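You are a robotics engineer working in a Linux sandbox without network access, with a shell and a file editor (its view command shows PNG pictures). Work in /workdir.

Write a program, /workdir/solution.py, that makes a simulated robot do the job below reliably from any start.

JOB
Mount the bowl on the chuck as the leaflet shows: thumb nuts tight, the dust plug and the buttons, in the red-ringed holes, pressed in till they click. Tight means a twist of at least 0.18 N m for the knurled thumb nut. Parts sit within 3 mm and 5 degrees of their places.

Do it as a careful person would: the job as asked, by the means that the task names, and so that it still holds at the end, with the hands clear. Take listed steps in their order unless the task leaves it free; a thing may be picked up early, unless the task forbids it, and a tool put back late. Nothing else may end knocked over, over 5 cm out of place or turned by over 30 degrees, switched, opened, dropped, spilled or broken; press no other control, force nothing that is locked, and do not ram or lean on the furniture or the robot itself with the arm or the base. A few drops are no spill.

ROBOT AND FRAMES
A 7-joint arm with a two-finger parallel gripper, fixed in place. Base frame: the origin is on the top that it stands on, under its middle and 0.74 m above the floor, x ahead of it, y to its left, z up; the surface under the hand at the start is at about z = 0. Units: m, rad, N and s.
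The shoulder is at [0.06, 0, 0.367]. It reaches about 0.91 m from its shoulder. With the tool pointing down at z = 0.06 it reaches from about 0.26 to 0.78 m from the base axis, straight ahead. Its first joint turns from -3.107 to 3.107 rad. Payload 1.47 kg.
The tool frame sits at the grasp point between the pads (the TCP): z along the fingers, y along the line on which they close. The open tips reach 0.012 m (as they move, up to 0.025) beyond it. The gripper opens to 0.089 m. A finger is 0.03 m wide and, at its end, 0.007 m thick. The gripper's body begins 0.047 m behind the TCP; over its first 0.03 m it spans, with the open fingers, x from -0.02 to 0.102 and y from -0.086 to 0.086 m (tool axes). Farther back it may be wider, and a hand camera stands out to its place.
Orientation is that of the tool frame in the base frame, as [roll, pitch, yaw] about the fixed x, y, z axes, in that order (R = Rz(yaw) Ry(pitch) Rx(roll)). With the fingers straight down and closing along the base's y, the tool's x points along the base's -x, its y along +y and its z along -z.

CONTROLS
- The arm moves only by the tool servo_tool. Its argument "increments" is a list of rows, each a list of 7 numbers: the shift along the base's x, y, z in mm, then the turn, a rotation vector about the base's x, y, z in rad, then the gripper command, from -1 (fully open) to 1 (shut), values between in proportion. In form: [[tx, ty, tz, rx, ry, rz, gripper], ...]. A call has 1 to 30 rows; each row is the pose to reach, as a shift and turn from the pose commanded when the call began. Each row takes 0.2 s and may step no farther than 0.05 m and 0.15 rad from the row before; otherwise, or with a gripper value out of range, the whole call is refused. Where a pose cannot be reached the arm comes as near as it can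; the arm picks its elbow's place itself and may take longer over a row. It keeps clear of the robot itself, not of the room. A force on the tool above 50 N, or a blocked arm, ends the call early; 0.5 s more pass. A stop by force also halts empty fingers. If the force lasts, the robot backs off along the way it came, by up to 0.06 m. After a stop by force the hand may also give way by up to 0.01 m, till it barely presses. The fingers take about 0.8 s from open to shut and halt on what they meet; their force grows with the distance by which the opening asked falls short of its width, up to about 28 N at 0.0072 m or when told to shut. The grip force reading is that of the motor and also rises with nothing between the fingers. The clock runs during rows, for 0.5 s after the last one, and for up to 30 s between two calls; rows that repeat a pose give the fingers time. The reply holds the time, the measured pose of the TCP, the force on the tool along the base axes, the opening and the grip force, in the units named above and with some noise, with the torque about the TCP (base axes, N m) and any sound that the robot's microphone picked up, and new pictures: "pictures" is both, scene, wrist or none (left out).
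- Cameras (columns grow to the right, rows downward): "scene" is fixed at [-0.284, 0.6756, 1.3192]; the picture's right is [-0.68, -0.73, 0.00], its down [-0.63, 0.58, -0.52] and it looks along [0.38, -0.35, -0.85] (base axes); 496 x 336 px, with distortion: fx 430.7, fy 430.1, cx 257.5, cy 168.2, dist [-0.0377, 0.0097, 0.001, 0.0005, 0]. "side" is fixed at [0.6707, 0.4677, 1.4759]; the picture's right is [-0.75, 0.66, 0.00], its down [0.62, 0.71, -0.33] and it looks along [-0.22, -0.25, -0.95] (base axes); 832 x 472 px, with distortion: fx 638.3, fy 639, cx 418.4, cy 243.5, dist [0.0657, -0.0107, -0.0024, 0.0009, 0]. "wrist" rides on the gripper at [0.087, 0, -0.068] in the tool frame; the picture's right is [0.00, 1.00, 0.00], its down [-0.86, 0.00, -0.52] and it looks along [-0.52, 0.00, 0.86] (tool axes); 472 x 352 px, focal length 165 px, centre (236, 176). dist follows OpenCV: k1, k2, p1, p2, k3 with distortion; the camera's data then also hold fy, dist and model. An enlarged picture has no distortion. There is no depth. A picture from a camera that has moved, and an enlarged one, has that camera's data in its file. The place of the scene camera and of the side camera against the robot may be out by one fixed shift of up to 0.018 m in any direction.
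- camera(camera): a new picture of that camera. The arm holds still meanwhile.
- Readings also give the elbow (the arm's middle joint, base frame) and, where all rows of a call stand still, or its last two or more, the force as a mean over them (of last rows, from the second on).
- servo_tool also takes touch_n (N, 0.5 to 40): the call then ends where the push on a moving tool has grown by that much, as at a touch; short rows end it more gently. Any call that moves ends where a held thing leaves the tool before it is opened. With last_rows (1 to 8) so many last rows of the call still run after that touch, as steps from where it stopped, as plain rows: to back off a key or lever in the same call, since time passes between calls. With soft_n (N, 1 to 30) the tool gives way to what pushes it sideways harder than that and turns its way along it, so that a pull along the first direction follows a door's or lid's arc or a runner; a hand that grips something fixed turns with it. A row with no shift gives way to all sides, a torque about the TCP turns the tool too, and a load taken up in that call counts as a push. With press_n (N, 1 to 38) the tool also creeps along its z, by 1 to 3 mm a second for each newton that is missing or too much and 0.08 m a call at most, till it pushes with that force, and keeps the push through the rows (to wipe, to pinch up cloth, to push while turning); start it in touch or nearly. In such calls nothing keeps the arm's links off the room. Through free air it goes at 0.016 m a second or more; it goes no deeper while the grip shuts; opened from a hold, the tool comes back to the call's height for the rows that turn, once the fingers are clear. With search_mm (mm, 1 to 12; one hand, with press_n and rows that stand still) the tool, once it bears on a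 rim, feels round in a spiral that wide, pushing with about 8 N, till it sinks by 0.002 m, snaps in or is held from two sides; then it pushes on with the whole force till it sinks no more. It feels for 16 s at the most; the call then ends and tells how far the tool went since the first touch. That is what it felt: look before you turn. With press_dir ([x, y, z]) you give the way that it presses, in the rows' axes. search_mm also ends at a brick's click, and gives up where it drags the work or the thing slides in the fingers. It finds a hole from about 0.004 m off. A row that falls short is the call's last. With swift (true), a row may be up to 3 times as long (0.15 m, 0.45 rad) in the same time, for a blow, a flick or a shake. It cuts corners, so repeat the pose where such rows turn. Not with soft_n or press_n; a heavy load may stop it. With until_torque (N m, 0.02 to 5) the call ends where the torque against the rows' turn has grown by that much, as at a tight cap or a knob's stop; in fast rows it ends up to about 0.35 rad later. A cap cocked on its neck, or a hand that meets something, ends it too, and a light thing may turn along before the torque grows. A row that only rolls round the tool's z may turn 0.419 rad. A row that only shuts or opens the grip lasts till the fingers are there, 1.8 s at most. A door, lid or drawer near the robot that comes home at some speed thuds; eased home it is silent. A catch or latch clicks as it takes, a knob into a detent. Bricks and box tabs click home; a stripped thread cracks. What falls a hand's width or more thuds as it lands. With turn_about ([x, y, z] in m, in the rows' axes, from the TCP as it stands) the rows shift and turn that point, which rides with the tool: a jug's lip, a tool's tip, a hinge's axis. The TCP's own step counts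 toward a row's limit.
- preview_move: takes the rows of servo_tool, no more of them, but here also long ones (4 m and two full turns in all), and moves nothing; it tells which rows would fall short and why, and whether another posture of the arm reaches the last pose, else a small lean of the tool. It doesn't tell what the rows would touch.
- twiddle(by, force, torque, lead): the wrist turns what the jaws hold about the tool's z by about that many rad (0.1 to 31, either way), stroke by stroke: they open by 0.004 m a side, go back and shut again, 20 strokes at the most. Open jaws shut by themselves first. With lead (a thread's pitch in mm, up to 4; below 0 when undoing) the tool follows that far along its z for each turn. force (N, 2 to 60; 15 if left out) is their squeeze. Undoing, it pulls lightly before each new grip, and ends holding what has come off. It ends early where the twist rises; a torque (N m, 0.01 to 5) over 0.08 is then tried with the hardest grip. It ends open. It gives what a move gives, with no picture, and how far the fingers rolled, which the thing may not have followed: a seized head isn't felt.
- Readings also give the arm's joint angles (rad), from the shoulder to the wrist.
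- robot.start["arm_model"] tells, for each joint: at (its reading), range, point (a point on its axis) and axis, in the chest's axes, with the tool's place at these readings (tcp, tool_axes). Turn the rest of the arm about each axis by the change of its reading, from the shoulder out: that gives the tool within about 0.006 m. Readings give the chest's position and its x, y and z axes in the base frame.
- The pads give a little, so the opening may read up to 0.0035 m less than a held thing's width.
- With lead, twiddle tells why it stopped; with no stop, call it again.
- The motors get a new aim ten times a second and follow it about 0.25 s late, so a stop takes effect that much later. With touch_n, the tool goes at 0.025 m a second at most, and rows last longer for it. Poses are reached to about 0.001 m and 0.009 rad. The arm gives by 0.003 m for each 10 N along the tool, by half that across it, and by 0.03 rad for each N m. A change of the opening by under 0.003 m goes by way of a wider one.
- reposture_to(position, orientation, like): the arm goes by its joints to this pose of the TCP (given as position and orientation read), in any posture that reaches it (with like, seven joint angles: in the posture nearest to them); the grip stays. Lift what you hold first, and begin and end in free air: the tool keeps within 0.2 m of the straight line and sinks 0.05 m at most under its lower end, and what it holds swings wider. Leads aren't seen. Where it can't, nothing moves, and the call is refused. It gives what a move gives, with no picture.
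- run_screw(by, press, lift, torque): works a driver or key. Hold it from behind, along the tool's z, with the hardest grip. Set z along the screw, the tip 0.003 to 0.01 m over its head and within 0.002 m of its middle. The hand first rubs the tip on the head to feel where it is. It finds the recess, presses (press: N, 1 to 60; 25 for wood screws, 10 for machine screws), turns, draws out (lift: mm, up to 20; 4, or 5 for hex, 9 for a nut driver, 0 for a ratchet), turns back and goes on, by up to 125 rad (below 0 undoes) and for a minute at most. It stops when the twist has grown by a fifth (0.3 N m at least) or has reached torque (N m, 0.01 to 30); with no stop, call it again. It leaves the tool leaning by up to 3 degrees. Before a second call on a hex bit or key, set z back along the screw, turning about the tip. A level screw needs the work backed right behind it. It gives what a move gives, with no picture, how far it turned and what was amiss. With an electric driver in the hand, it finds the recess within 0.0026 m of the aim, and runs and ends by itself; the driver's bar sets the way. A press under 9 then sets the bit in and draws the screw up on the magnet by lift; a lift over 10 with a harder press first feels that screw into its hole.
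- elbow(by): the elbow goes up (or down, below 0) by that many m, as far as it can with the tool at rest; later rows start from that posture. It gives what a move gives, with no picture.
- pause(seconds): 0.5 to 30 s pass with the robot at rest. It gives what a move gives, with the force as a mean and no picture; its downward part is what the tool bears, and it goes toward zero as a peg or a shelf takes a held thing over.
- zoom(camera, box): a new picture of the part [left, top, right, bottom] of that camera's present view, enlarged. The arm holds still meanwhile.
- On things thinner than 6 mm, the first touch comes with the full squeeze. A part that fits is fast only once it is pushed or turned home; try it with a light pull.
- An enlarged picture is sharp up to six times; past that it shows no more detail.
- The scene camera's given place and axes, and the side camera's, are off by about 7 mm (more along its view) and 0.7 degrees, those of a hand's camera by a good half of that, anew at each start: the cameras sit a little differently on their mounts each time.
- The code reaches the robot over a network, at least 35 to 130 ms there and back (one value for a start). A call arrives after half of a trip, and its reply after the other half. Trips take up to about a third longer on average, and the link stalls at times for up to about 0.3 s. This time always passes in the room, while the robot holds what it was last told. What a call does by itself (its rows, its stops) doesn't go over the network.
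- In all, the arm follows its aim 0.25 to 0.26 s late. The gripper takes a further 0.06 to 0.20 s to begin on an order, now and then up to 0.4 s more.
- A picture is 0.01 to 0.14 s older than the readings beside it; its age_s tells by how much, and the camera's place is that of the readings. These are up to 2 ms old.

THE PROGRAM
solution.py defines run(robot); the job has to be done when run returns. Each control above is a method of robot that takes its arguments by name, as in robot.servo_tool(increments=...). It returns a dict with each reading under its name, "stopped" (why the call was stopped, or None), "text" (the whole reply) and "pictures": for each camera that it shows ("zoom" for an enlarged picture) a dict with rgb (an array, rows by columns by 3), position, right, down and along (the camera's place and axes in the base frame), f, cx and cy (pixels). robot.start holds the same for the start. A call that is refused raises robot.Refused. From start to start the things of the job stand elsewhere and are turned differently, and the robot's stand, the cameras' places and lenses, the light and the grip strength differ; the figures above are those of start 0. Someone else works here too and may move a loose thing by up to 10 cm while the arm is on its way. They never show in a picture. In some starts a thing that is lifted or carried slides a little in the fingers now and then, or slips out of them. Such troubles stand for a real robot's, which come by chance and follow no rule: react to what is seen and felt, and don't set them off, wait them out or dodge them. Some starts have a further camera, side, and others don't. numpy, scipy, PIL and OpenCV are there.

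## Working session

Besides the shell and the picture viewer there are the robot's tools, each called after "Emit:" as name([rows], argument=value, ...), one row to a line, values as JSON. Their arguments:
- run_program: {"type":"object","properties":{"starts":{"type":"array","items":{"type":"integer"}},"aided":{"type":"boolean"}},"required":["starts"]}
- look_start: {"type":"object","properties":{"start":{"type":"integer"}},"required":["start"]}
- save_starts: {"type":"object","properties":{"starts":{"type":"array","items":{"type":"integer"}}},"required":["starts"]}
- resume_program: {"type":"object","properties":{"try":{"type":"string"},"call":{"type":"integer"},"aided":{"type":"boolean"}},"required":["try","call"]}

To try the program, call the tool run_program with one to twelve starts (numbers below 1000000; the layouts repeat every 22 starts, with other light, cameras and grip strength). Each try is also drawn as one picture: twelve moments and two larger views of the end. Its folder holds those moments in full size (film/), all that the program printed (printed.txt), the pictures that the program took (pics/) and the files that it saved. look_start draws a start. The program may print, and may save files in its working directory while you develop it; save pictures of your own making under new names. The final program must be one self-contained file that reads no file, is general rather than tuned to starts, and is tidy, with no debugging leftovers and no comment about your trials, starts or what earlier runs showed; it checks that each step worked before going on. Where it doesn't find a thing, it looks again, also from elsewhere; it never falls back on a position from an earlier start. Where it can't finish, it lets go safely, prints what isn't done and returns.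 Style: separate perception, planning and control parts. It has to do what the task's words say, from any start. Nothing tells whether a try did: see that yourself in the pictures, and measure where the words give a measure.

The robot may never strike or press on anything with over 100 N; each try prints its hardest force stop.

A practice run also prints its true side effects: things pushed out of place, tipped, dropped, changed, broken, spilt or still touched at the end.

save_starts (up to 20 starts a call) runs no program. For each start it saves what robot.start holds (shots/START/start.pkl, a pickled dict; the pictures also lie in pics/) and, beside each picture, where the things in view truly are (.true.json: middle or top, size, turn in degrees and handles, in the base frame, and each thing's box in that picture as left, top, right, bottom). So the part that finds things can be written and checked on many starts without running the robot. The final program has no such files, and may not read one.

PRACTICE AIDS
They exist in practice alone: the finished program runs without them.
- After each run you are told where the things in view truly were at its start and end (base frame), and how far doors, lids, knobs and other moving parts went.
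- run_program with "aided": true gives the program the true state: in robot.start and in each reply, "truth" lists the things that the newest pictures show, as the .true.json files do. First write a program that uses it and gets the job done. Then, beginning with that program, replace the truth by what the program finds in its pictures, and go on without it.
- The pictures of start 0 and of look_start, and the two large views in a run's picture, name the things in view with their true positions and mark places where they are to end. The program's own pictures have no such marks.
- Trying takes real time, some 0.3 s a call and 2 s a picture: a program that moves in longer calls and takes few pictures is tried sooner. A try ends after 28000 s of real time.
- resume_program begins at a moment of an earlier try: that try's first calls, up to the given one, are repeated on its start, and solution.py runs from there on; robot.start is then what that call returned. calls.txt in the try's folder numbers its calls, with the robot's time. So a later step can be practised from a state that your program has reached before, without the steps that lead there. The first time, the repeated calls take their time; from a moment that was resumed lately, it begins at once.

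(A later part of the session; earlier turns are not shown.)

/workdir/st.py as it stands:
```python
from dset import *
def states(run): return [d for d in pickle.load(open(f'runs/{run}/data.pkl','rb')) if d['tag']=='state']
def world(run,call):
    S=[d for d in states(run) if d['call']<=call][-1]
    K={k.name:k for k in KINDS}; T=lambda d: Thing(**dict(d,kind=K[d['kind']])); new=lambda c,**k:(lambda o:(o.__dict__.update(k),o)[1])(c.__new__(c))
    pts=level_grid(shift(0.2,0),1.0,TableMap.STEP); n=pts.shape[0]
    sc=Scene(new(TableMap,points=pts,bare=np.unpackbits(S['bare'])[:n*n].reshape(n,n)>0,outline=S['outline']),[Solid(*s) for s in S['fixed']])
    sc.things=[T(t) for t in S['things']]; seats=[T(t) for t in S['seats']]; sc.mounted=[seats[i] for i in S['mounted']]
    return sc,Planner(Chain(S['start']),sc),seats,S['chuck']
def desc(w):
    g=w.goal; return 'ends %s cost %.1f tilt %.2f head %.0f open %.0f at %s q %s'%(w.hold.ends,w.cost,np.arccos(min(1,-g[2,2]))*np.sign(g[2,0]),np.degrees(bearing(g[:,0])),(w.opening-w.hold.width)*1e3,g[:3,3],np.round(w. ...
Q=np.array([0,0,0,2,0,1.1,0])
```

```bash
cd /workdir && cat src/a_shapes.py; cat dev.py devx.py
```

```text
"""Mount the bowl on the chuck as the leaflet shows.

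The order of work is: dust plug, four jaws, four thumb nuts, eight buttons, bowl.
The file has four parts: shapes, perception, planning and control.
Poses are 4 x 4 matrices in the base frame; units are m, rad and N.
"""
import collections
import contextlib
import functools
import itertools
import re
from dataclasses import dataclass, replace

import cv2
import numpy as np
from scipy.optimize import least_squares
from scipy.spatial.transform import Rotation

# =============================================================================
# Shapes: poses, solids, and the measures of the robot and of the parts
# =============================================================================

UP = np.array([0.0, 0.0, 1.0])


def pose(position=(0, 0, 0), rotvec=(0, 0, 0)):
    matrix = np.eye(4)
    matrix[:3, :3] = Rotation.from_rotvec(np.array(rotvec, float)).as_matrix()
    matrix[:3, 3] = position
    return matrix


def shift(x=0.0, y=0.0, z=0.0):
    return pose((x, y, z))


def spin(angle):
    return pose(rotvec=(0, 0, angle))


def pitch(angle):
    return pose(rotvec=(0, angle, 0))


def apply(matrix, points):
    return np.asarray(points, float) @ matrix[:3, :3].T + matrix[:3, 3]


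def wrap(angle):
    return (angle + np.pi) % (2 * np.pi) - np.pi


def polar(radius, angle):
    return np.stack([radius * np.cos(angle), radius * np.sin(angle)], -1)


def bearing(vector):
    return np.arctan2(vector[1], vector[0])


def pose_gap(start, goal):
    """Shift and rotation vector, in base axes, that lead from one pose to another."""
    turn = Rotation.from_matrix(goal[:3, :3] @ start[:3, :3].T).as_rotvec()
    return goal[:3, 3] - start[:3, 3], turn


def tool_down(heading, tilt=0.0):
    """Fingers down with the camera's side at `heading`; `tilt` swings the tips that way."""
    return spin(heading) @ pitch(-tilt) @ np.diag([1.0, -1.0, -1.0, 1.0])


def lathe(*profile):
    """Points on the circles of a turned shape, given as (radius, z) pairs."""
    angles = np.linspace(0, 2 * np.pi, 32, endpoint=False)
    return np.vstack([np.c_[polar(radius, angles), np.full(32, z)] for radius, z in profile])


def prism(corners, height):
    return np.array([(x, y, z) for x, y in corners for z in (0, height)])


class Solid:
    """A box (three half sizes) or a cylinder along its z (radius and half length)."""

    def __init__(self, frame, half):
        self.frame, self.half = frame, np.array(half, float)
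        self.inverse = np.linalg.inv(frame)
        self.top = frame[2, 3] + np.abs(frame[2, :3]) @ (half if len(half) == 3 else (half[0], *half))

    def distance(self, points):
        x, y, z = np.abs(self.inverse[:3, :3] @ np.reshape(points, (-1, 3)).T + self.inverse[:3, 3:])
        local = (x, y, z) if len(self.half) == 3 else (np.sqrt(x * x + y * y), z)
        beyond = np.array(local) - self.half[:, None]
        distance = np.sqrt((np.maximum(beyond, 0) ** 2).sum(0)) + np.minimum(beyond.max(0), 0)
        return distance.reshape(np.shape(points)[:-1])

    def outline(self):
        """Points whose convex hull is the solid, close enough together to be clipped."""
        if len(self.half) == 2:
            heights = np.linspace(-self.half[1], self.half[1], int(self.half[1] / 0.02) + 2)
            return apply(self.frame, lathe(*[(self.half[0], z) for z in heights]))
        ticks = [np.linspace(-half, half, int(half / 0.02) + 2) for half in self.half]
        return apply(self.frame, list(itertools.product(*ticks)))


def box(frame, low, high):
    low, high = np.array(low), np.array(high)
    return Solid(frame @ shift(*(low + high) / 2), (high - low) / 2)


def cylinder(frame, radius, bottom, top):
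    return Solid(frame @ shift(z=(bottom + top) / 2), (radius, (top - bottom) / 2))


# The robot.
ARM_FOOT = np.array([0.06, 0.0])
FULL_OPENING = 0.0889
PAD_HALF_WIDTH = 0.015
CAMERA_ON_TOOL = np.array([0.087, 0.0, -0.068])
PINCH = shift(z=0.018)
STAND = [
    box(shift(), (-0.137, -0.131, 0.06), (0.136, 0.216, 0.10)),
    cylinder(shift(), 0.125, 0.0, 0.06),
    cylinder(shift(*ARM_FOOT), 0.064, 0.10, 0.13),
    cylinder(shift(*ARM_FOOT), 0.052, 0.10, 0.28),
    cylinder(shift(-0.105, 0.18), 0.04, 0.10, 0.13),
    cylinder(shift(-0.105, 0.18), 0.023, 0.10, 0.82),
    cylinder(shift(-0.095, 0.18), 0.07, 0.80, 0.93),
]
# Balls that cover the arm when it points straight up: link, x, y, z, radius.
ARM_BALLS = np.array([
    (0, 0.06, 0, 0.30, 0.05), (0, 0.06, 0, 0.367, 0.056),
    (1, 0.06, 0.08, 0.367, 0.055), (1, 0.06, 0.08, 0.43, 0.05), (1, 0.06, 0.06, 0.485, 0.05),
    (1, 0.06, 0.01, 0.52, 0.05), (1, 0.06, 0, 0.57, 0.047),
    (2, 0.075, 0.01, 0.61, 0.05), (2, 0.1125, 0.025, 0.66, 0.052),
    (3, 0.1125, -0.075, 0.66, 0.056), (3, 0.08, -0.08, 0.71, 0.052),
    (3, 0.045, -0.055, 0.755, 0.05), (3, 0.035, 0, 0.785, 0.045), (3, 0.035, 0, 0.83, 0.043),
    (4, 0.035, -0.01, 0.875, 0.04), (4, 0.035, -0.04, 0.915, 0.035),
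    (4, 0.035, -0.055, 0.96, 0.035), (4, 0.035, -0.04, 1.0, 0.047),
    (5, 0.035, 0.02, 1.0, 0.05), (5, -0.041, 0, 0.99, 0.05), (5, -0.041, 0, 1.05, 0.047),
    (6, -0.041, 0, 1.09, 0.045),
])


def tip_reach(opening):
    """How far the fingertips stand beyond the TCP at this opening."""
    return 0.055 * np.sqrt(1 - ((opening - 0.018) / 0.11) ** 2) - 0.0299


def hand_balls(opening):
    """Balls (x, y, z, radius) that cover the gripper and its camera, in the tool frame."""
    tip, balls = tip_reach(opening), []
    for side in (-1, 1):
        for back, thick in ((0, 0.007), (0.008, 0.007), (0.016, 0.012), (0.026, 0.013), (0.038, 0.014)):
            for x, y in itertools.product(np.linspace(-PAD_HALF_WIDTH, PAD_HALF_WIDTH, 4), (0, thick)):
                balls.append((x, side * (opening / 2 + y), tip - back, 0))
        balls += [(0, side * y, z, radius) for y, z, radius in (
            (opening / 2 + 0.014, tip - 0.048, 0.015), (opening / 2 + 0.028, tip - 0.064, 0.016),
            (0.39 * opening + 0.043, -0.033 - 0.43 * opening, 0.013), (opening / 4 + 0.034, tip / 2 - 0.075, 0.017),
            (0.012, -0.067, 0.024), (0.03, -0.067, 0.024), (0.021, -0.10, 0.036), (0.014, -0.135, 0.041),
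            (0.046, -0.167, 0.012))]
        balls += [(x, side * y, z, radius) for x, y, z, radius in (
            (-0.016, 0.043, -0.052, 0.008), (0.016, 0.043, -0.052, 0.008),
            (-0.051, 0.013, -0.087, 0.007), (-0.051, 0.013, -0.115, 0.007), (-0.038, 0.005, -0.10, 0.02),
            (0.075, 0.011, -0.066, 0.014), (0.094, 0.011, -0.08, 0.014), (0.085, 0.011, -0.095, 0.014))]
    balls.append((0.055, 0, -0.11, 0.022))
    return np.array(balls)


def hand_pieces(opening):
    """Convex sets of points that cover what the hand camera sees of the gripper."""
    balls, cube = hand_balls(opening), np.array(list(itertools.product((-1, 1), repeat=3)))
    corners = balls[:, None, :3] + np.maximum(0.85 * balls[:, None, 3:], 0.0015) * cube
    fingers = [corners[(balls[:, 3] == 0) & (side * balls[:, 1] > 0)].reshape(-1, 3) for side in (-1, 1)]
    return fingers + list(corners[(balls[:, 3] > 0) & (balls[:, 0] == 0)])


# The chuck, about its middle on the table, with x along a slide.
BOARD_RADIUS, BOARD_TOP = 0.125, 0.016
SCREW_CIRCLE, SCREW_HEAD = 0.110, 0.004
CHUCK_FACE, SLIDE_TOP, JAW_TOP = 0.080, 0.088, 0.098
PIN_AT, STUD_AT, STUD_TOP = 0.024, 0.046, 0.110


def chuck_solids(frame):
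    """The chuck without any of the loose parts."""
    solids = [cylinder(frame, BOARD_RADIUS, 0, BOARD_TOP), cylinder(frame, 0.058, 0, CHUCK_FACE)]
    for quarter in range(4):
        slide = frame @ spin(quarter * np.pi / 2)
        solids += [box(slide, (0.017, -0.011, 0.07), (0.063, 0.011, SLIDE_TOP)),
                   cylinder(slide @ shift(STUD_AT), 0.004, SLIDE_TOP, STUD_TOP),
                   cylinder(slide @ shift(0.108), 0.011, 0, SLIDE_TOP)]
    return solids


LEAFLET_WIDTH = 0.45


def leaflet_solids(frame):
    """The tent card; its frame lies in the middle of the front foot, with x leading into it."""
    half = LEAFLET_WIDTH / 2 + 0.01
    return [box(frame @ pitch(0.55), (0, -half, 0), (0.06, half, 0.32)),
            box(frame, (0.11, -half, 0), (0.22, half, 0.17))]


@dataclass(eq=False)
class Kind:
    """A sort of loose thing. Its frame has z up as it is to be mounted, and z = 0 at its foot."""

    name: str
    count: int
    surface: str
    pieces: list                  # convex sets of points
    width: float = 0.0            # between the fingers
    tips_at: float = 0.0          # height of the fingertips in the grasp
    leans: tuple = (0.0,)         # tilts of the tool with which it can be mounted
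    is_round: bool = True
    topples: bool = False
    taper: float = 0.0            # slope of its side
    clicks: bool = False
    lead_in: float = 0.0          # how far over its seat it first meets the chuck

    @property
    def height(self):
        return max(piece[:, 2].max() for piece in self.pieces)

    @property
    def radius(self):
        return max(np.linalg.norm(piece[:, :2], axis=1).max() for piece in self.pieces)

    @property
    def waist(self):
        """The height of the middle of its body."""
        return self.pieces[-1][:, 2].mean()

    def rest(self, stance):
        """Its pose over the spot where it rests; lying, its top points along x."""
        if stance == "upright":
            return shift()
        if stance == "inverted":
            return shift(z=self.height) @ pitch(np.pi)
        lying = pitch(np.pi / 2 - self.taper) @ shift(z=-self.waist)
        return shift(z=-apply(lying, self.pieces[-1])[:, 2].min()) @ lying

    def solids(self, frame):
        if self.is_round:
            return [cylinder(frame, piece[:, 0].max(), piece[:, 2].min(), piece[:, 2].max())
                    for piece in self.pieces]
        return [box(frame, piece.min(0), piece.max(0)) for piece in self.pieces]


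# A jaw's frame lies at the middle of its outline, with x from the tongue outward.
JAW_AT = 0.069
JAW_HOLES = np.r_[[(PIN_AT, 0), (STUD_AT, 0)],
                  [polar(radius, side * np.pi / 8) for radius in (0.0895, 0.0735, 0.1055) for side in (-1, 1)]]
JAW_HOLES = np.c_[JAW_HOLES - (JAW_AT, 0), np.full(8, 0.010)]
RED_HOLES = JAW_HOLES[2:4]
JAW_TONGUE = np.array([(0.016, -0.011), (0.02, -0.015), (0.06, -0.015), (0.06, 0.015), (0.02, 0.015), (0.016, 0.011)])
JAW_PLATE = np.r_[[(0.06, 0.0436), (0.06, -0.0436)], polar(0.122, np.radians(np.arange(-36, 37, 9)))]

PLUG_STEM, BUTTON_PIN, BUTTON_CAP, THREAD_PITCH = 0.012, 0.009, 0.0037, 0.0015
HOLE_RADIUS, RING_RADIUS, NUT_BORE, NUT_FOOT = 0.0033, 0.00625, 0.0036, 0.007
LEANS = (0.0, 0.2, -0.2, 0.35, -0.35, 0.5)
PLUG = Kind("dust plug", 1, "red", width=0.025, tips_at=0.025, leans=LEANS, topples=True, clicks=True, lead_in=PLUG_STEM, pieces=[
    lathe((0.0075, 0), (0.0088, 0.002), (0.0088, 0.012)), lathe((0.0125, 0.012), (0.0125, 0.040))])
JAW = Kind("jaw", 4, "steel", width=0.030, tips_at=0.002, leans=LEANS[:5], is_round=False, lead_in=STUD_TOP - SLIDE_TOP, pieces=[
    prism(JAW_TONGUE - (JAW_AT, 0), 0.010), prism(JAW_PLATE - (JAW_AT, 0), 0.010)])
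NUT = Kind("thumb nut", 4, "brass", width=0.026, tips_at=0.007, topples=True, lead_in=STUD_TOP - JAW_TOP, pieces=[
    lathe((NUT_FOOT, 0), (0.0127, 0.0055)), lathe((0.0127, 0.0055), (0.0127, 0.017), (0.012, 0.018))])
BUTTON = Kind("button", 8, "black", width=0.0185, tips_at=0.0135, leans=LEANS, topples=True, taper=0.05, clicks=True, lead_in=BUTTON_PIN, pieces=[
    lathe((0.002, 0), (0.003, 0.001), (0.003, 0.009)),
    lathe((0.0086, 0.009), (0.0088, 0.012), (0.0095, 0.0265), (0.008, 0.029))])
BOWL = Kind("bowl", 1, "cherry", width=0.050, tips_at=0.0605, leans=LEANS, lead_in=0.02, pieces=[
    lathe((0.078, 0), (0.0772, 0.015), (0.0705, 0.03)), lathe((0.0705, 0.03), (0.055, 0.046)),
    lathe((0.055, 0.046), (0.025, 0.059)), lathe((0.025, 0.059), (0.025, 0.070))])
PEG_BOARD = Kind("peg board", 1, "wood", is_round=False, pieces=[
    prism(itertools.product((-0.128, 0.128), (-0.048, 0.048)), 0.018)])
PARTS = (PLUG, JAW, NUT, BUTTON, BOWL)
KINDS = (*PARTS, PEG_BOARD)


@dataclass(eq=False)
class Thing:
    """A loose thing as last seen: the spot where it rests, and how."""

    kind: Kind
    spot: np.ndarray
    stance: str = "upright"
    blur: float = 1.0             # size of a pixel at the thing, in the picture that placed it
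    askew: bool = False           # leaning on its cone
    perched: bool = False         # it fell onto something else, and only its middle is known
    failures: int = 0
    moves: int = 0                # how often it was put elsewhere without being turned

    @property
    def frame(self):
        return self.spot @ self.kind.rest(self.stance)

    @property
    def heading(self):
        return bearing(self.spot[:, 0])

    @property
    def middle(self):
        return apply(self.frame, (0, 0, self.kind.height / 2))

    def adopt(self, sighting):
        self.spot, self.stance, self.blur, self.askew = sighting.spot, sighting.stance, sighting.blur, sighting.askew

    def pieces(self):
        return [apply(self.frame, piece) for piece in self.kind.pieces]

    def solids(self):
        return self.kind.solids(self.frame)


def seats_on(chuck):
    """Every part where it belongs on the chuck, in the leaflet's order."""
    slides = [chuck @ spin(quarter * np.pi / 2) for quarter in range(4)]
    jaws = [slide @ shift(JAW_AT, 0, SLIDE_TOP) for slide in slides]
    return ([Thing(PLUG, chuck @ shift(z=CHUCK_FACE - PLUG_STEM))]
            + [Thing(JAW, jaw) for jaw in jaws]
            + [Thing(NUT, slide @ shift(STUD_AT, 0, JAW_TOP)) for slide in slides]
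            + [Thing(BUTTON, jaw @ shift(*hole - BUTTON_PIN * UP)) for jaw in jaws for hole in RED_HOLES]
            + [Thing(BOWL, chuck @ shift(z=JAW_TOP))])


# ---- development wrapper (not part of the final program) ----
import pickle, time, traceback, os
np.set_printoptions(precision=4, suppress=True, linewidth=200)
LOG = []; DATA = []; N = [0]; CUR = {}
def log(*a):
    LOG.append(' '.join(map(str, a)))
def say(*a):
    log('!!', *a); CUR['said'] = CUR.get('said', 0) + 1
    if CUR['said'] < 9 or a[0] != 'setback:': print('[%d]' % N[0], *a)
SKIP = {"joints allow a turn about the tool's z of",'text','pictures','truth','elbow','chest position','chest axes','joint angles','clock','position','orientation','force','moment','grip_width','grip_force','stopped','mean force','stops so far'}
class Spy:
    def __init__(s, robot): s.r = robot; s.start = robot.start; s.Refused = robot.Refused
    def __getattr__(s, name):
        def call(**k):
            N[0] += 1
            try: r = getattr(s.r, name)(**k)
            except s.r.Refused as e:
                log('REFUSED', name, str(e)[:150]); N[0] -= 1; raise
            if 'truth' in r: CUR['truth'] = r['truth']
            if name == 'zoom': CUR['pic'] = r['pictures']['zoom']; log(N[0], 'zoom', np.round(k['box']), r.get('position')); return r
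            if 'position' not in r:
                if 'short' in r['text']: log(N[0], name, r['text'][:200])
                return r
            opts = {a: b for a, b in k.items() if a not in ('increments', 'position', 'orientation', 'like')}
            if name == 'servo_tool': opts = (len(k['increments']), np.round(k['increments'][-1][:3], 1).tolist(), round(k['increments'][-1][6], 2), opts)
            if name == 'reposture_to':
                opts = np.round(k['like'], 2)
                if np.abs(np.array(r['joint angles']) - k['like']).max() > .15: log('   posture differs', np.round(r['joint angles'], 2))
            if name == 'twiddle' or 'out of reach' in r['text']: log('   joints', np.round(r['joint angles'], 2), r.get("joints allow a turn about the tool's z of"))
            log(N[0], '%.0fs' % r['clock'], name, opts, '->', r['position'], 'F', r.get('mean force', r['force']), 'M', r['moment'], 'w %.1f g%.0f' % (r['grip_width'] * 1e3, r['grip_force']), (r['stopped'] or '')[:75], {a: b for a, b in r.items() if a not in SKIP and not a.startswith('stopped')} or '')
            return r
        return call
def traced(cls, name, show=lambda *a: ''):
    f = getattr(cls, name)
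    def g(self, *a, **k):
        log('==', name, show(self, *a)); return f(self, *a, **k)
    setattr(cls, name, g)
D_ = lambda t: '%s %s %s' % (t.kind.name, t.stance, t.spot[:2, 3])
traced(Handler, 'inspect', lambda s, t: D_(t)); traced(Handler, 'take', lambda s, t, seat: D_(t)); traced(Handler, 'put_down', lambda s: s.hold.ends); traced(Handler, 'make_room')
traced(Handler, 'search', lambda s, k, *a: k.name); traced(Job, 'fit', lambda s, t: D_(t)); traced(Job, 'mount', lambda s, t: t.kind.name)
_rec = Handler.recover
def recover(self, thing, setback):
    say('setback:', setback, D_(thing) if thing else ''); return _rec(self, thing, setback)
Handler.recover = recover
_trav = Handler.travel
def travel(self, ways):
    w = _trav(self, ways)
    if w is None: log('   no way')
    elif len(w.poses) == 6: log('   shove', w.poses[2][:3, 3], w.poses[3][:3, 3], 'cost %.1f' % w.cost)
    elif w.hold is not None:
        g = w.poses[2]; log('   way: ends', w.hold.ends, 'cost %.1f tilt %.2f open %.0f' % (w.cost, np.arccos(min(1, -g[2, 2])) * np.sign(g[2, 0]), 1e3 * (w.opening - w.hold.width)), 'goal', g[:3, 3])
    return w
Handler.travel = travel
def dump(job):
    T = lambda t: dict(vars(t), kind=t.kind.name); sc = job.scene; lens = job.eye.lens
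    return dict(tag='state', call=N[0], start={k: v for k, v in job.arm.robot.start.items() if k in ('arm_model', 'chest position')},
                chuck=job.chuck, seat=job.eye.seat, mount=job.eye.mount, lens={k: getattr(lens, k) for k in ('size', 'focal', 'centre', 'cast', 'level', 'frame', 'given')},
                bare=np.packbits(sc.table.bare), outline=sc.table.outline, fixed=[(s.frame, tuple(s.half)) for s in sc.fixed], things=[T(t) for t in sc.things],
                seats=[T(t) for t in job.seats], mounted=[job.seats.index(t) for t in sc.mounted], opening=job.arm.asked_opening)
def restore(spy, S):
    K = {k.name: k for k in KINDS}; T = lambda d: Thing(**dict(d, kind=K[d['kind']])); new = lambda c, **k: (lambda o: (o.__dict__.update(k), o)[1])(c.__new__(c))
    spy.start = dict(spy.pause(seconds=0.5), **S['start']); arm = Arm(spy); arm.asked_opening = S['opening']
    pts = level_grid(shift(0.2, 0), 1.0, TableMap.STEP); n = pts.shape[0]
    sc = Scene(new(TableMap, points=pts, bare=np.unpackbits(S['bare'])[:n * n].reshape(n, n) > 0, outline=S['outline']), [Solid(*s) for s in S['fixed']])
    job = new(Job, arm=arm, eye=new(Eye, robot=spy, arm=arm, lens=new(View, **S['lens']), mount=S['mount'], seat=S['seat']), scene=sc, planner=Planner(arm.chain, sc),
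              hold=None, taken=None, chuck=S['chuck'], seats=[T(t) for t in S['seats']])
    sc.things = [T(t) for t in S['things']]; sc.mounted = [job.seats[i] for i in S['mounted']]
    return job
_mount = Job.mount
def mount(self, seat):
    DATA.append(dump(self)); return _mount(self, seat)
Job.mount = mount
STATE = None
#DEVX
def run(robot):
    t0 = time.time(); spy = Spy(robot)
    try:
        job = restore(spy, STATE) if STATE else Job(spy); CUR['job'] = job; main(job); say('done')
    except Stuck as e: say('STUCK', e, job.left_to_do())
    except Exception: say(traceback.format_exc()[-900:])
    finally:
        try: job.stand_clear()
        except Exception: say(traceback.format_exc()[-400:])
        print('calls', N[0], 'real %.0fs' % (time.time() - t0), 'cpu %.0fs' % time.process_time())
        open('log.txt', 'w').write('\n'.join(LOG)); pickle.dump(DATA, open('data.pkl', 'wb'))
def main(job): job.run()
def keep(tag, job, *more):
    DATA.append(dict(tag=tag, pic=CUR['pic'], tool=job.arm.tool.copy(), opening=job.arm.opening, cam=job.eye.mount @ job.eye.seat,
                     cast=job.eye.lens.cast, level=job.eye.lens.level, truth=CUR.get('truth'), call=N[0], more=more))
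_slid = Handler.jaw_has_slid
def has_slid(self):
    k, before = self.hold.kind, self.hold.tool.copy(); r = _slid(self)
    keep('hand', self, k.name, before)
    if r:
        m, t = pose_gap(np.linalg.inv(before), np.linalg.inv(self.hold.tool)); log('   slid', k.name, np.round(m * 1e3, 1), 'pitch %.1f' % np.degrees(t[1]))
    return r
Handler.jaw_has_slid = has_slid
_sm = shows_mounted
def shows_mounted(view, seat):
    c = _sm(view, seat); keep('seat', CUR['job'], seat.kind.name, seat.frame)
    if not c: say('not seen', seat.kind.name)
    return c
_rr = red_rings
def red_rings(view, jaw, leeway):
    r = _rr(view, jaw, leeway)
    if leeway < .005: log('   rings', [None if x is None else np.round(1e3 * (apply(np.linalg.inv(jaw), x) - h)[:2], 1) for x, h in zip(r, RED_HOLES)]); keep('rings', CUR['job'], jaw)
    return r
_pt = Job.press_top
def press_top(self, seat, force):
    e = _pt(self, seat, force); log('   top excess %.1f' % (e * 1e3), seat.kind.name, force); return e
Job.press_top = press_top
_ins = Job.insert
def insert(self, kind, goal):
    n = N[0]; ok = _ins(self, kind, goal); log('   insert', kind.name, ok, 'calls', N[0] - n, 'off', np.round(1e3 * (self.arm.tool - goal)[:3, 3], 1))
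    if not ok: say('insert failed', kind.name)
    return ok
Job.insert = insert
_cu = Eye.close_up
def close_up(self, point, radius):
    v = _cu(self, point, radius); v.call = N[0]; v.rec = dict(pic=CUR['pic'], tool=self.arm.tool.copy(), opening=self.arm.opening, cam=self.mount @ self.seat, cast=self.lens.cast, level=self.lens.level, truth=CUR.get('truth'), call=N[0]); return v
Eye.close_up = close_up
_me = measure
def measure(views, guess, leeway, fine=True):
    t, m = _me(views, guess, leeway, fine)
    if fine:
        tr = [x for v in views for x in v.rec['truth'] or [] if np.linalg.norm(np.array(x['centre']) - t.middle) < .012]
        log('   measured', t.stance, '%.2f' % m, 'head %.0f' % np.degrees(t.heading), 'true tilt %s err %s' % (tr[0]['tilt'], np.round(1e3 * (t.middle - tr[0]['centre']), 1)) if tr else '')
        if guess.kind.topples: DATA.append(dict(tag='measure', kind=guess.kind.name, guess=guess.spot, recs=[v.rec for v in views], true=tr[0] if tr else None, found=(t.stance, t.spot)))
    return t, m
```

```bash
cd /workdir && cat tmp/e2.py; cat runs/039*/printed.txt | head -40; cat t47.py
```

```text
OFFS = [(.0025, 0), (.002, 0), (0, 0), (.003, 0), (0, 0), (-.002, .002), (.001, 0)]
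def tilt_now(job, p):
    job.eye.close_up(p, .04)
    T = [t for t in CUR['truth'] if 'button' in t['name'] and np.linalg.norm(np.array(t['centre'][:2]) - p[:2]) < .008]
    return 'tilt %s d %s' % (T[0]['tilt'], np.round(1e3 * (np.array(T[0]['centre']) - p), 1)) if T else '?'
_i2 = Job.insert
def insert(self, kind, goal):
    off = OFFS.pop(0) if OFFS else (0, 0); n = N[0]; ok = _i2(self, kind, shift(*(goal[:3, :2] @ off)[:2]) @ goal)
    print('button off', off, 'lean %.2f' % np.arccos(min(1, -goal[2, 2])), np.round(1e3 * (self.arm.tool - goal)[:3, 3], 1), N[0] - n, ok); return ok
Job.insert = insert
_ph = Job.press_home
def press_home(self, seat, clicks):
    print('   before', tilt_now(self, seat.middle), self.arm.clicks - clicks); _ph(self, seat, clicks); print('   after', tilt_now(self, seat.middle))
Job.press_home = press_home
_pr = Planner.presses
def presses(self, seat, posture):
    ways = _pr(self, seat, posture); lean = (0, .2, 0, .35, 0, .35, 0)[len(self.scene.mounted) - 10]
    print('   press lean', lean); return [w for w in ways if abs(np.arccos(min(1, -w.goal[2, 2])) - lean) < .03]
Planner.presses = presses
def main(job):
    for seat in job.seats_of(BUTTON)[:7]: job.mount(seat)
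button off (0.0025, 0) lean 0.00 [-0.   0.1 -0.1] 4 True
   before tilt 1 d [0.1 0.7 0.5] 1
   press lean 0
   after tilt 1 d [0.1 0.7 0.5]
[36] setback: the button is not where it was button upright [ 0.1118 -0.203 ]
button off (0.002, 0) lean 0.20 [ 2.5 -0.1  0.4] 4 True
   before tilt 5 d [0.3 0.2 0.5] 1
   press lean 0.2
   after tilt 4 d [0.3 0.2 0.5]
button off (0, 0) lean 0.35 [ 0.2 -0.1  0.1] 3 True
   before ? 1
   press lean 0
   after ?
button off (0.003, 0) lean 0.00 [-0.1 -0.1  0. ] 3 True
   before tilt 1 d [0.9 0.4 0.5] 1
   press lean 0.35
   after tilt 1 d [0.9 0.4 0.5]
button off (0, 0) lean 0.35 [-0.6  0.5  0. ] 4 True
   before ? 1
   press lean 0
   after ?
button off (-0.002, 0.002) lean 0.35 [-0.3 -1.3 -0.3] 4 True
   before tilt 1 d [-0.1 -0.6  0.5] 1
   press lean 0.35
   after tilt 1 d [-0.1 -0.6  0.5]
button off (0.001, 0) lean 0.20 [ 1.3 -0.  -0.3] 3 True
   before tilt 1 d [ 0.7 -0.1  0.5] 1
   press lean 0
   after tilt 0 d [ 0.7 -0.1  0.5]
[242] done
calls 243 real 457s cpu 35s
from st import *
for run in sys.argv[1:]:
    D=pickle.load(open(f'runs/{run}/data.pkl','rb')); S=[d for d in D if d['tag']=='state'][-1]; C=S['chuck']; seen={}
    for d in D:
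        if d['tag'] in('seat','rings'):
            for t in d['truth'] or []:
                c=apply(np.linalg.inv(C),t['centre'])
                if np.hypot(*c[:2])<.11 and c[2]>.08: seen[(t['name'].split()[-1],round(np.degrees(bearing(c))/22.5) if np.hypot(*c[:2])>.02 else 0)]=(t['tilt'],c,d['call'])
    out=[]
    for (n,k),(tilt,c,call) in seen.items():
        r={'jaw':.069,'nut':.046,'button':.0895}.get(n,0); e=np.linalg.norm(c[:2]-polar(r,np.radians(22.5*k)))
        if tilt>1 or e>.0015: out.append('%s%d tilt %s off %.1f z %.1f @%d'%(n,k,tilt,e*1e3,c[2]*1e3,call))
    print(run,len(seen),out)
```

```bash
cd /workdir && cat src/b_view.py src/c_plan.py
```

```text
# =============================================================================
# Perception: pictures, the table, the chuck and the loose parts
# =============================================================================

PURPLE = np.array([0.13, 0.09])  # log(red / green) and log(blue / green) of the table in white light
GLARE = 212                      # pixel value from which on a colour is washed out


class View:
    """One picture with its camera, and its colours as they would be in white light.

    `like` is an earlier view by the same camera, which tells its colour cast and brightness.
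    Pixel coordinates count from the picture's corner, not from the first pixel's middle."""

    def __init__(self, picture, like=None):
        rgb = np.asarray(picture["rgb"], np.uint8)
        self.focal = np.array([picture["f"], picture.get("fy", picture["f"])], float)
        self.centre = np.array([picture["cx"], picture["cy"]], float)
        if picture.get("dist") is not None:
            lens = np.diag([*self.focal, 1])
            lens[:2, 2] = self.centre - 0.5
            rgb = cv2.undistort(rgb, lens, np.array(picture["dist"], float))
        axes = np.array([picture["right"], picture["down"], picture["along"]], float).T
        self.given = pose(picture["position"], Rotation.from_matrix(axes).as_rotvec())
        self.frame = self.given
        self.rgb = rgb
        self.size = np.array(rgb.shape[1::-1])
        logs = np.log(cv2.GaussianBlur(rgb.astype(np.float32), (0, 0), 1.0) + 4)
        tint, light = logs[..., [0, 2]] - logs[..., 1:2], logs.mean(2)
        if like is None:
            purple = (tint.sum(2) > 0.14) & (np.abs(tint - PURPLE).max(2) < 0.2) & (light > 3.6)
            self.cast, self.level = np.median(tint[purple], 0) - PURPLE if purple.any() else np.zeros(2), 4.4
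        else:
            self.cast, self.level = like.cast, like.level
        red, blue = np.moveaxis(tint - self.cast.astype(np.float32), -1, 0)
        purplish = red + 0.5 * blue > 0.085
        self.table = purplish & (blue > -0.1) & (red > 0.05) & (red < 0.36)
        if self.table.mean() > 0.1:
            self.level = np.median(light[self.table])
        self.light = light - self.level
        self.lit_table = self.table & (self.light > -0.8)
        grey = ~purplish & (blue > -0.27) & (red > -0.12)
        yellow, brass = (blue < -0.33) & (red < 0.3 - 0.6 * blue), red < -0.36 * blue
        self.surfaces = {
            "black": grey & (self.light < -0.28),
            "steel": grey & (self.light > -0.28),
            "red": (red > 0.5) & ~yellow,
            "brass": yellow & brass | (rgb[..., :2].min(2) > GLARE),
            "wood": yellow & ~brass & (red < 0.4),
            "cherry": yellow & ~brass & (red > 0.37),
        }
        self.red = red
        self.unmistakable = {"black": self.light < np.where(grey, -0.55, -1.1), "brass": yellow & brass,
                             "red": self.surfaces["red"]}
        self.hand = []
        self.behind_hand = self.hidden = np.zeros(light.shape, bool)

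    def place(self, frame):
        """Sets the camera's pose, and masks the pixels that the hand or the robot's stand may cover."""
        self.frame = frame
        self.behind_hand = self.silhouette(self.hand)
        self.hidden = self.behind_hand | self.silhouette([solid.outline() for solid in STAND])
        return self

    def likeness(self, surface):
        """How much each pixel looks like the surface, from 0 to 1. In the shade, brass looks like wood."""
        shaded = self.surfaces["wood"] | self.surfaces["cherry"] if surface == "brass" else False
        return np.maximum(self.surfaces[surface], 0.8 * shaded)

    @property
    def position(self):
        return self.frame[:3, 3]

    def project(self, points, frame=None):
        frame = self.frame if frame is None else frame
        local = (np.asarray(points, float) - frame[:3, 3]) @ frame[:3, :3]
        return self.centre + self.focal * local[..., :2] / np.maximum(local[..., 2:], 1e-3)

    def rays(self, pixels):
        flat = (np.asarray(pixels, float) - self.centre) / self.focal
        return flat @ self.frame[:3, :2].T + self.frame[:3, 2]

    def on_level(self, pixels, height):
        """Where the pixels' rays meet the level plane at this height."""
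        rays = self.rays(pixels)
        return self.position + rays * (height - self.position[2]) / np.minimum(rays[..., 2:], -1e-6)

    def sight(self, points):
        """The directions in which the camera sees the points."""
        return (points - self.position) / np.linalg.norm(points - self.position, axis=-1, keepdims=True)

    def depth(self, points):
        return (points - self.position) @ self.frame[:3, 2]

    def pixel_size(self, point):
        """The width of a pixel at this point."""
        return self.depth(point) / self.focal[0]

    def shows(self, point, border=0.0):
        pixel = self.project(point)
        return self.depth(point) > 0.02 and (pixel > border).all() and (pixel < self.size - border).all()

    def silhouette(self, pieces):
        """The mask of pixels that these convex sets of points cover."""
        outlines = [self.project(piece[self.depth(piece) > 0.015]) - 0.5 for piece in pieces]
        return fill(self.table.shape, outlines) > 0.5

    def sample(self, image, points, outside=0.0):
        """The image's values where a two-dimensional array of points shows."""
        pixels = np.clip(self.project(points) - 0.5, -1e4, 1e4).astype(np.float32)
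        return cv2.remap(image.astype(np.float32), pixels, None, cv2.INTER_LINEAR, borderValue=outside)


def fill(shape, outlines):
    """A picture that is 1 within the convex hulls of the given sets of pixels, else 0."""
    canvas = np.zeros(shape, np.uint8)
    for outline in outlines:
        if len(outline) > 2:
            hull = cv2.convexHull(np.round(np.clip(outline, -2e4, 2e4) * 16).astype(np.int32))
            cv2.fillConvexPoly(canvas, hull, 1, cv2.LINE_8, 4)
    return canvas.astype(np.float32)


def peak_offset(scores, row, column):
    """The fraction of a cell, as (columns, rows), by which the scores' true peak lies off this cell."""
    around = np.pad(scores, 1, "reflect")[row:row + 3, column:column + 3]
    return np.array([(a - c) / (2 * (a - 2 * b + c) - 1e-9) for a, b, c in (around[1], around[:, 1])])


def level_grid(frame, half, step):
    """A square array of points in the frame's xy plane; rows follow y, columns x."""
    ticks = np.arange(-round(half / step), round(half / step) + 1) * step
    x, y = np.meshgrid(ticks, ticks)
    return apply(frame, np.stack([x, y, np.zeros_like(x)], -1))


def blobs(mask, least=1):
    """The connected parts of a mask that have at least so many pixels."""
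    count, labels, stats, _ = cv2.connectedComponentsWithStats(mask.astype(np.uint8))
    return [labels == label for label in range(1, count) if stats[label, cv2.CC_STAT_AREA] >= least]


def opened(mask, size):
    kernel = cv2.getStructuringElement(cv2.MORPH_ELLIPSE, (size, size))
    return cv2.morphologyEx(mask.astype(np.uint8), cv2.MORPH_OPEN, kernel) > 0


def widened(mask, pixels):
    return cv2.dilate(mask.astype(np.uint8), np.ones((2 * pixels + 1, 2 * pixels + 1))) > 0


class TableMap:
    """Where the pictures have shown the bare table top, and the outline that this gives."""

    STEP = 0.005

    def __init__(self, views):
        self.points = level_grid(shift(0.2, 0), 1.0, self.STEP)
        self.bare = np.zeros(self.points.shape[:2], bool)
        for view in views:
            self.note(view)
        patches = self.points[np.any(blobs(self.bare, 400), 0)][:, :2].astype(np.float32)
        self.outline = cv2.boxPoints(cv2.minAreaRect(patches)).astype(float)

    def note(self, view):
        self.bare |= opened(view.sample(view.table, self.points) > 0.5, 5)

    def edges(self):
        """The outline's sides as (outward normal, offset)."""
        sides = []
        for first, second in zip(self.outline, np.roll(self.outline, 1, 0)):
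            normal = (first + second) / 2 - self.outline.mean(0)
            normal /= np.linalg.norm(normal)
            sides.append((normal, normal @ first))
        return sides

    def walls(self):
        """The sides that must not be crossed: all but the one at which the robot stands."""
        return sorted(self.edges(), key=lambda side: side[1] - side[0] @ ARM_FOOT)[1:]

    def inside(self, points):
        """How far within the outline the points lie."""
        return np.min([offset - np.asarray(points)[..., :2] @ normal for normal, offset in self.edges()], 0)


# =============================================================================
# Planning: postures, clearances, routes and grasps
# =============================================================================

class Chain:
    """Forward and inverse kinematics of the arm, for many postures at once."""

    ROLL_JOINTS = [0, 2, 4, 6]

    def __init__(self, start):
        model, chest = start["arm_model"], np.array(start["chest position"])
        self.low, self.high = np.array(model["range"]).T
        self._describe(np.array(model["axis"]), np.array(model["point"]) + chest)
        tool = shift(*(model["tcp"] + chest))
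        tool[:3, :3] = Rotation.from_matrix(np.array(model["tool_axes"]).T).as_matrix()
        upright = self.links(-np.array([model["at"]]))[0]
        self._describe(np.einsum("jab,jb->ja", upright[:, :3, :3], self.axes),
                       np.array([apply(link, point) for link, point in zip(upright, self.points)]))
        self.tool = upright[-1] @ tool

    def _describe(self, axes, points):
        self.axes, self.points = axes / np.linalg.norm(axes, axis=1, keepdims=True), points
        self.cross = np.cross(np.eye(3), self.axes[:, None])

    def links(self, postures):
        """The motion of each link away from the upright posture: (postures, 7, 4, 4)."""
        angle = postures[:, :, None, None]
        turn = np.eye(3) + np.sin(angle) * self.cross + (1 - np.cos(angle)) * (self.cross @ self.cross)
        motion = np.zeros((len(postures), 7, 4, 4))
        motion[..., :3, :3], motion[..., 3, 3] = turn, 1
        motion[..., :3, 3] = self.points - np.einsum("njab,jb->nja", turn, self.points)
        for joint in range(1, 7):
            motion[:, joint] = motion[:, joint - 1] @ motion[:, joint]
        return motion

    def tool_poses(self, postures):
        return self.links(np.atleast_2d(postures))[:, -1] @ self.tool

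    def solve(self, goals, seeds):
        """The postures next to the seeds that reach the goal poses, and which of them do."""
        postures = np.array(seeds, float)
        goals = np.broadcast_to(goals, (len(postures), 4, 4))
        busy = np.arange(len(postures))
        for _ in range(45):
            links = self.links(postures[busy])
            tool = links[:, -1] @ self.tool
            turn = Rotation.from_matrix(goals[busy, :3, :3] @ tool[:, :3, :3].transpose(0, 2, 1))
            error = np.hstack([goals[busy, :3, 3] - tool[:, :3, 3], 0.3 * turn.as_rotvec()])
            axes = np.einsum("njab,jb->nja", links[..., :3, :3], self.axes)
            points = np.einsum("njab,jb->nja", links[..., :3, :3], self.points) + links[..., :3, 3]
            jacobian = np.concatenate([np.cross(axes, tool[:, None, :3, 3] - points), 0.3 * axes], -1)
            gram = jacobian.transpose(0, 2, 1) @ jacobian + 2e-4 * np.eye(6)
            step = (jacobian @ np.linalg.solve(gram, error[..., None]))[..., 0]
            postures[busy] += step / np.maximum(1, np.abs(step).max(1, keepdims=True) / 0.5)
            busy = busy[np.abs(error).max(1) > 2e-4]
            if not len(busy):
                break
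        reached = np.ones(len(postures), bool)
        reached[busy] = False
        return postures, reached

    def room_to_limits(self, postures):
        return np.minimum(postures - self.low, self.high - postures).min(-1)

    def postures_for(self, goals, unusual):
        """Postures within the joint ranges that reach the goals, and the goal of each.

        The usual posture has the elbow over the line to the hand and the wrist not turned over."""
        each = 48 if unusual else 1
        owners = np.repeat(np.arange(len(goals)), each)
        goals = np.asarray(goals)[owners]
        wrist = (goals[:, :2, 3] - 0.25 * goals[:, :2, 2] - ARM_FOOT).T
        lean = 2.2 * (np.linalg.norm(wrist, axis=0) - 0.4)
        seeds = np.zeros((len(goals), 7))
        seeds[:, 0], seeds[:, 1], seeds[:, 3], seeds[:, 5] = bearing(wrist), lean, 2 - np.maximum(lean, 0), 1
        if unusual:
            seeds += np.random.default_rng(0).uniform(-1, 1, seeds.shape) * (1.6, 1.0, 1.5, 0.5, 3.1, 0, 0)
            seeds[:, 5] = np.cos(seeds[:, 4])
        offset = self.tool_poses(seeds)[:, :3, :3].transpose(0, 2, 1) @ goals[:, :3, :3]
        seeds[:, 6] = np.arctan2(offset[:, 1, 0] - offset[:, 0, 1], offset[:, 0, 0] + offset[:, 1, 1])
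        postures, reached = self.solve(goals, seeds)
        postures[:, self.ROLL_JOINTS] = wrap(postures[:, self.ROLL_JOINTS])
        keep = reached & (self.room_to_limits(postures) > 0.06) & (np.abs(postures[:, 2]) < 2)
        return postures[keep], owners[keep]


def carried(tools, balls):
    """The centres of balls that ride on the tool, for each of its poses."""
    return balls[:, :3] @ tools[:, :3, :3].transpose(0, 2, 1) + tools[:, None, :3, 3]


def lowest(tools, balls):
    return (carried(tools, balls)[..., 2] - balls[:, 3]).min(1)


class Space:
    """The solids of the room, and the room that they leave to the hand and the arm."""

    FAR = 0.03
    SHYNESS = 0.012               # the robot keeps this far from its own column

    def __init__(self, chain, solids, walls):
        self.chain, self.solids, self.walls = chain, solids, walls
        self.links = ARM_BALLS[:, 0].astype(int)

    def _gaps(self, centres, radii, solids):
        """Per row of balls, the least distance to the solids and the walls, up to FAR."""
        gaps = np.full(len(centres), self.FAR)
        middle = centres.mean(1)
        extent = (np.sqrt(((centres - middle[:, None]) ** 2) @ np.ones(3)) + radii).max(1) + self.FAR
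        bottom = (centres[..., 2] - radii).min(1) - self.FAR
        for solid in solids:
            near = np.nonzero((solid.distance(middle) < extent) & (solid.top > bottom))[0]
            if len(near):
                gaps[near] = np.minimum(gaps[near], (solid.distance(centres[near]) - radii).min(1))
        for normal, offset in self.walls:
            gaps = np.minimum(gaps, (offset - centres[..., :2] @ normal - radii).min(1))
        return gaps

    def hand_gaps(self, tools, balls):
        """Clearance of balls that ride on the tool from all but the table."""
        return self._gaps(carried(tools, balls), balls[:, 3], self.solids + STAND)

    def arm_gaps(self, postures, balls):
        """Clearance of the arm's links from the room, the stand and the arm itself."""
        links = self.chain.links(postures)
        motion, radii = links[:, self.links], ARM_BALLS[:, 4]
        centres = np.einsum("nkab,kb->nka", motion[..., :3, :3], ARM_BALLS[:, 1:4]) + motion[..., :3, 3]
        moving, inner, outer = self.links >= 1, self.links <= 1, self.links >= 4
        gaps = self._gaps(centres[:, moving], radii[moving] + 0.01, self.solids)
        gaps = np.minimum(gaps, self._gaps(centres[:, moving], radii[moving], STAND[:3] + STAND[4:]))
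        gaps = np.minimum(gaps, (centres[..., 2] - radii).min(1) - 0.005)
        tools, coarse = links[:, -1] @ self.chain.tool, balls[balls[:, 3] > 0]
        ends, sizes = np.concatenate([centres[:, outer], carried(tools, coarse)], 1), np.r_[radii[outer], coarse[:, 3]]
        gaps = np.minimum(gaps, self._gaps(ends, sizes + self.SHYNESS, STAND[3:4]))
        apart = np.linalg.norm(ends[:, :, None] - centres[:, None, inner], axis=-1)
        return np.minimum(gaps, (apart - sizes[:, None] - radii[inner]).min((1, 2)))

    def gaps(self, postures, balls):
        """Clearance of the whole robot, with what it holds."""
        tools = self.chain.tool_poses(postures)
        return np.min([self.hand_gaps(tools, balls), lowest(tools, balls), self.arm_gaps(postures, balls)], 0)


class Router:
    """Finds a way through joint space that keeps the robot clear and the hand low."""

    MARGIN = 0.022
    CEILING = 0.5
    LEVERS = np.array([0.6, 0.6, 0.45, 0.5, 0.3, 0.3, 0.13])

    def __init__(self, space, balls, start, goal):
        self.space, self.chain, self.balls = space, space.chain, balls
        self.ends = np.array([start, goal])
        self.end_gaps = space.gaps(self.ends, balls)

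    @classmethod
    def length(cls, first, second):
        return np.linalg.norm((first - second) * cls.LEVERS, axis=-1)

    def is_free(self, first, second):
        """Whether the straight way keeps the margin, which may shrink to that of the route's ends."""
        postures = np.linspace(first, second, int(self.length(first, second) / 0.015) + 2)
        if self.chain.tool_poses(postures)[1:-1, 2, 3].max(initial=0) > self.CEILING:
            return False
        asked = self.end_gaps - 0.002 + 0.1 * self.length(postures[:, None], self.ends)
        asked = np.minimum(self.MARGIN, asked.min(1))
        return all((self.space.gaps(postures[part], self.balls) >= asked[part]).all()
                   for part in (slice(None, None, -5), slice(None)))

    def find(self):
        """The postures to pass, the goal last; None where there is no way."""
        start, goal = self.ends
        if self.is_free(start, goal):
            return self._split([start, goal])
        drawn_in = [np.array([end[0], -0.45, 0, 2.5, 0, np.pi - 2.05, end[6]]) for end in self.ends]
        for middle, level in itertools.product(([], drawn_in), (0.16, 0.22, 0.3, 0.37)):
            tools = self.chain.tool_poses(self.ends)
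            tools[:, 2, 3] = np.maximum(tools[:, 2, 3], level)
            raised, reached = self.chain.solve(tools, self.ends)
            usable = reached & (self.chain.room_to_limits(raised) > 0.02)
            first, last = np.where(usable[:, None], raised, self.ends)
            route = [start, first, *middle, last, goal]
            if all(self.is_free(*leg) for leg in zip(route, route[1:])):
                return self._split(self._shorten(route))
        route = self._grow_trees()
        return route and self._split(self._shorten(route))

    def _shorten(self, route):
        if len(route) <= 2:
            return route
        ahead = next((i for i in range(len(route) - 1, 1, -1) if self.is_free(route[0], route[i])), 1)
        return [route[0]] + self._shorten(route[ahead:])

    def _split(self, route):
        """The route after its start, in legs on which the tool keeps near the straight line."""
        stops = []
        for first, second in zip(route, route[1:]):
            way = self.chain.tool_poses(np.linspace(first, second, 9))[:, :3, 3]
            stray = np.linalg.norm(way - np.linspace(way[0], way[-1], 9), axis=1).max()
            if stray > 0.12 or way[:, 2].min() < min(way[0, 2], way[-1, 2]) - 0.03:
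                stops += self._split([first, (first + second) / 2, second])
            else:
                stops.append(second)
        return stops

    def _grow_trees(self):
        """Grows random trees from both ends till they meet."""
        random = np.random.default_rng(0)
        trees = [[[end]] for end in self.ends]
        for attempt in range(700):
            own, other = trees[attempt % 2], trees[1 - attempt % 2]
            aim = self.ends[0] + random.random() * (self.ends[1] - self.ends[0])
            aim = aim + random.normal(0, 0.3 + attempt / 700, 7)
            aim = np.clip(aim, self.chain.low + 0.06, self.chain.high - 0.06)
            branch = min(own, key=lambda path: self.length(path[-1], aim))
            aim = branch[-1] + (aim - branch[-1]) * min(1, 0.25 / self.length(branch[-1], aim))
            if self.is_free(branch[-1], aim):
                own.append(branch + [aim])
                meeting = min(other, key=lambda path: self.length(path[-1], aim))
                if self.is_free(aim, meeting[-1]):
                    route = own[-1] + meeting[::-1]
                    return route if attempt % 2 == 0 else route[::-1]
        return None
```

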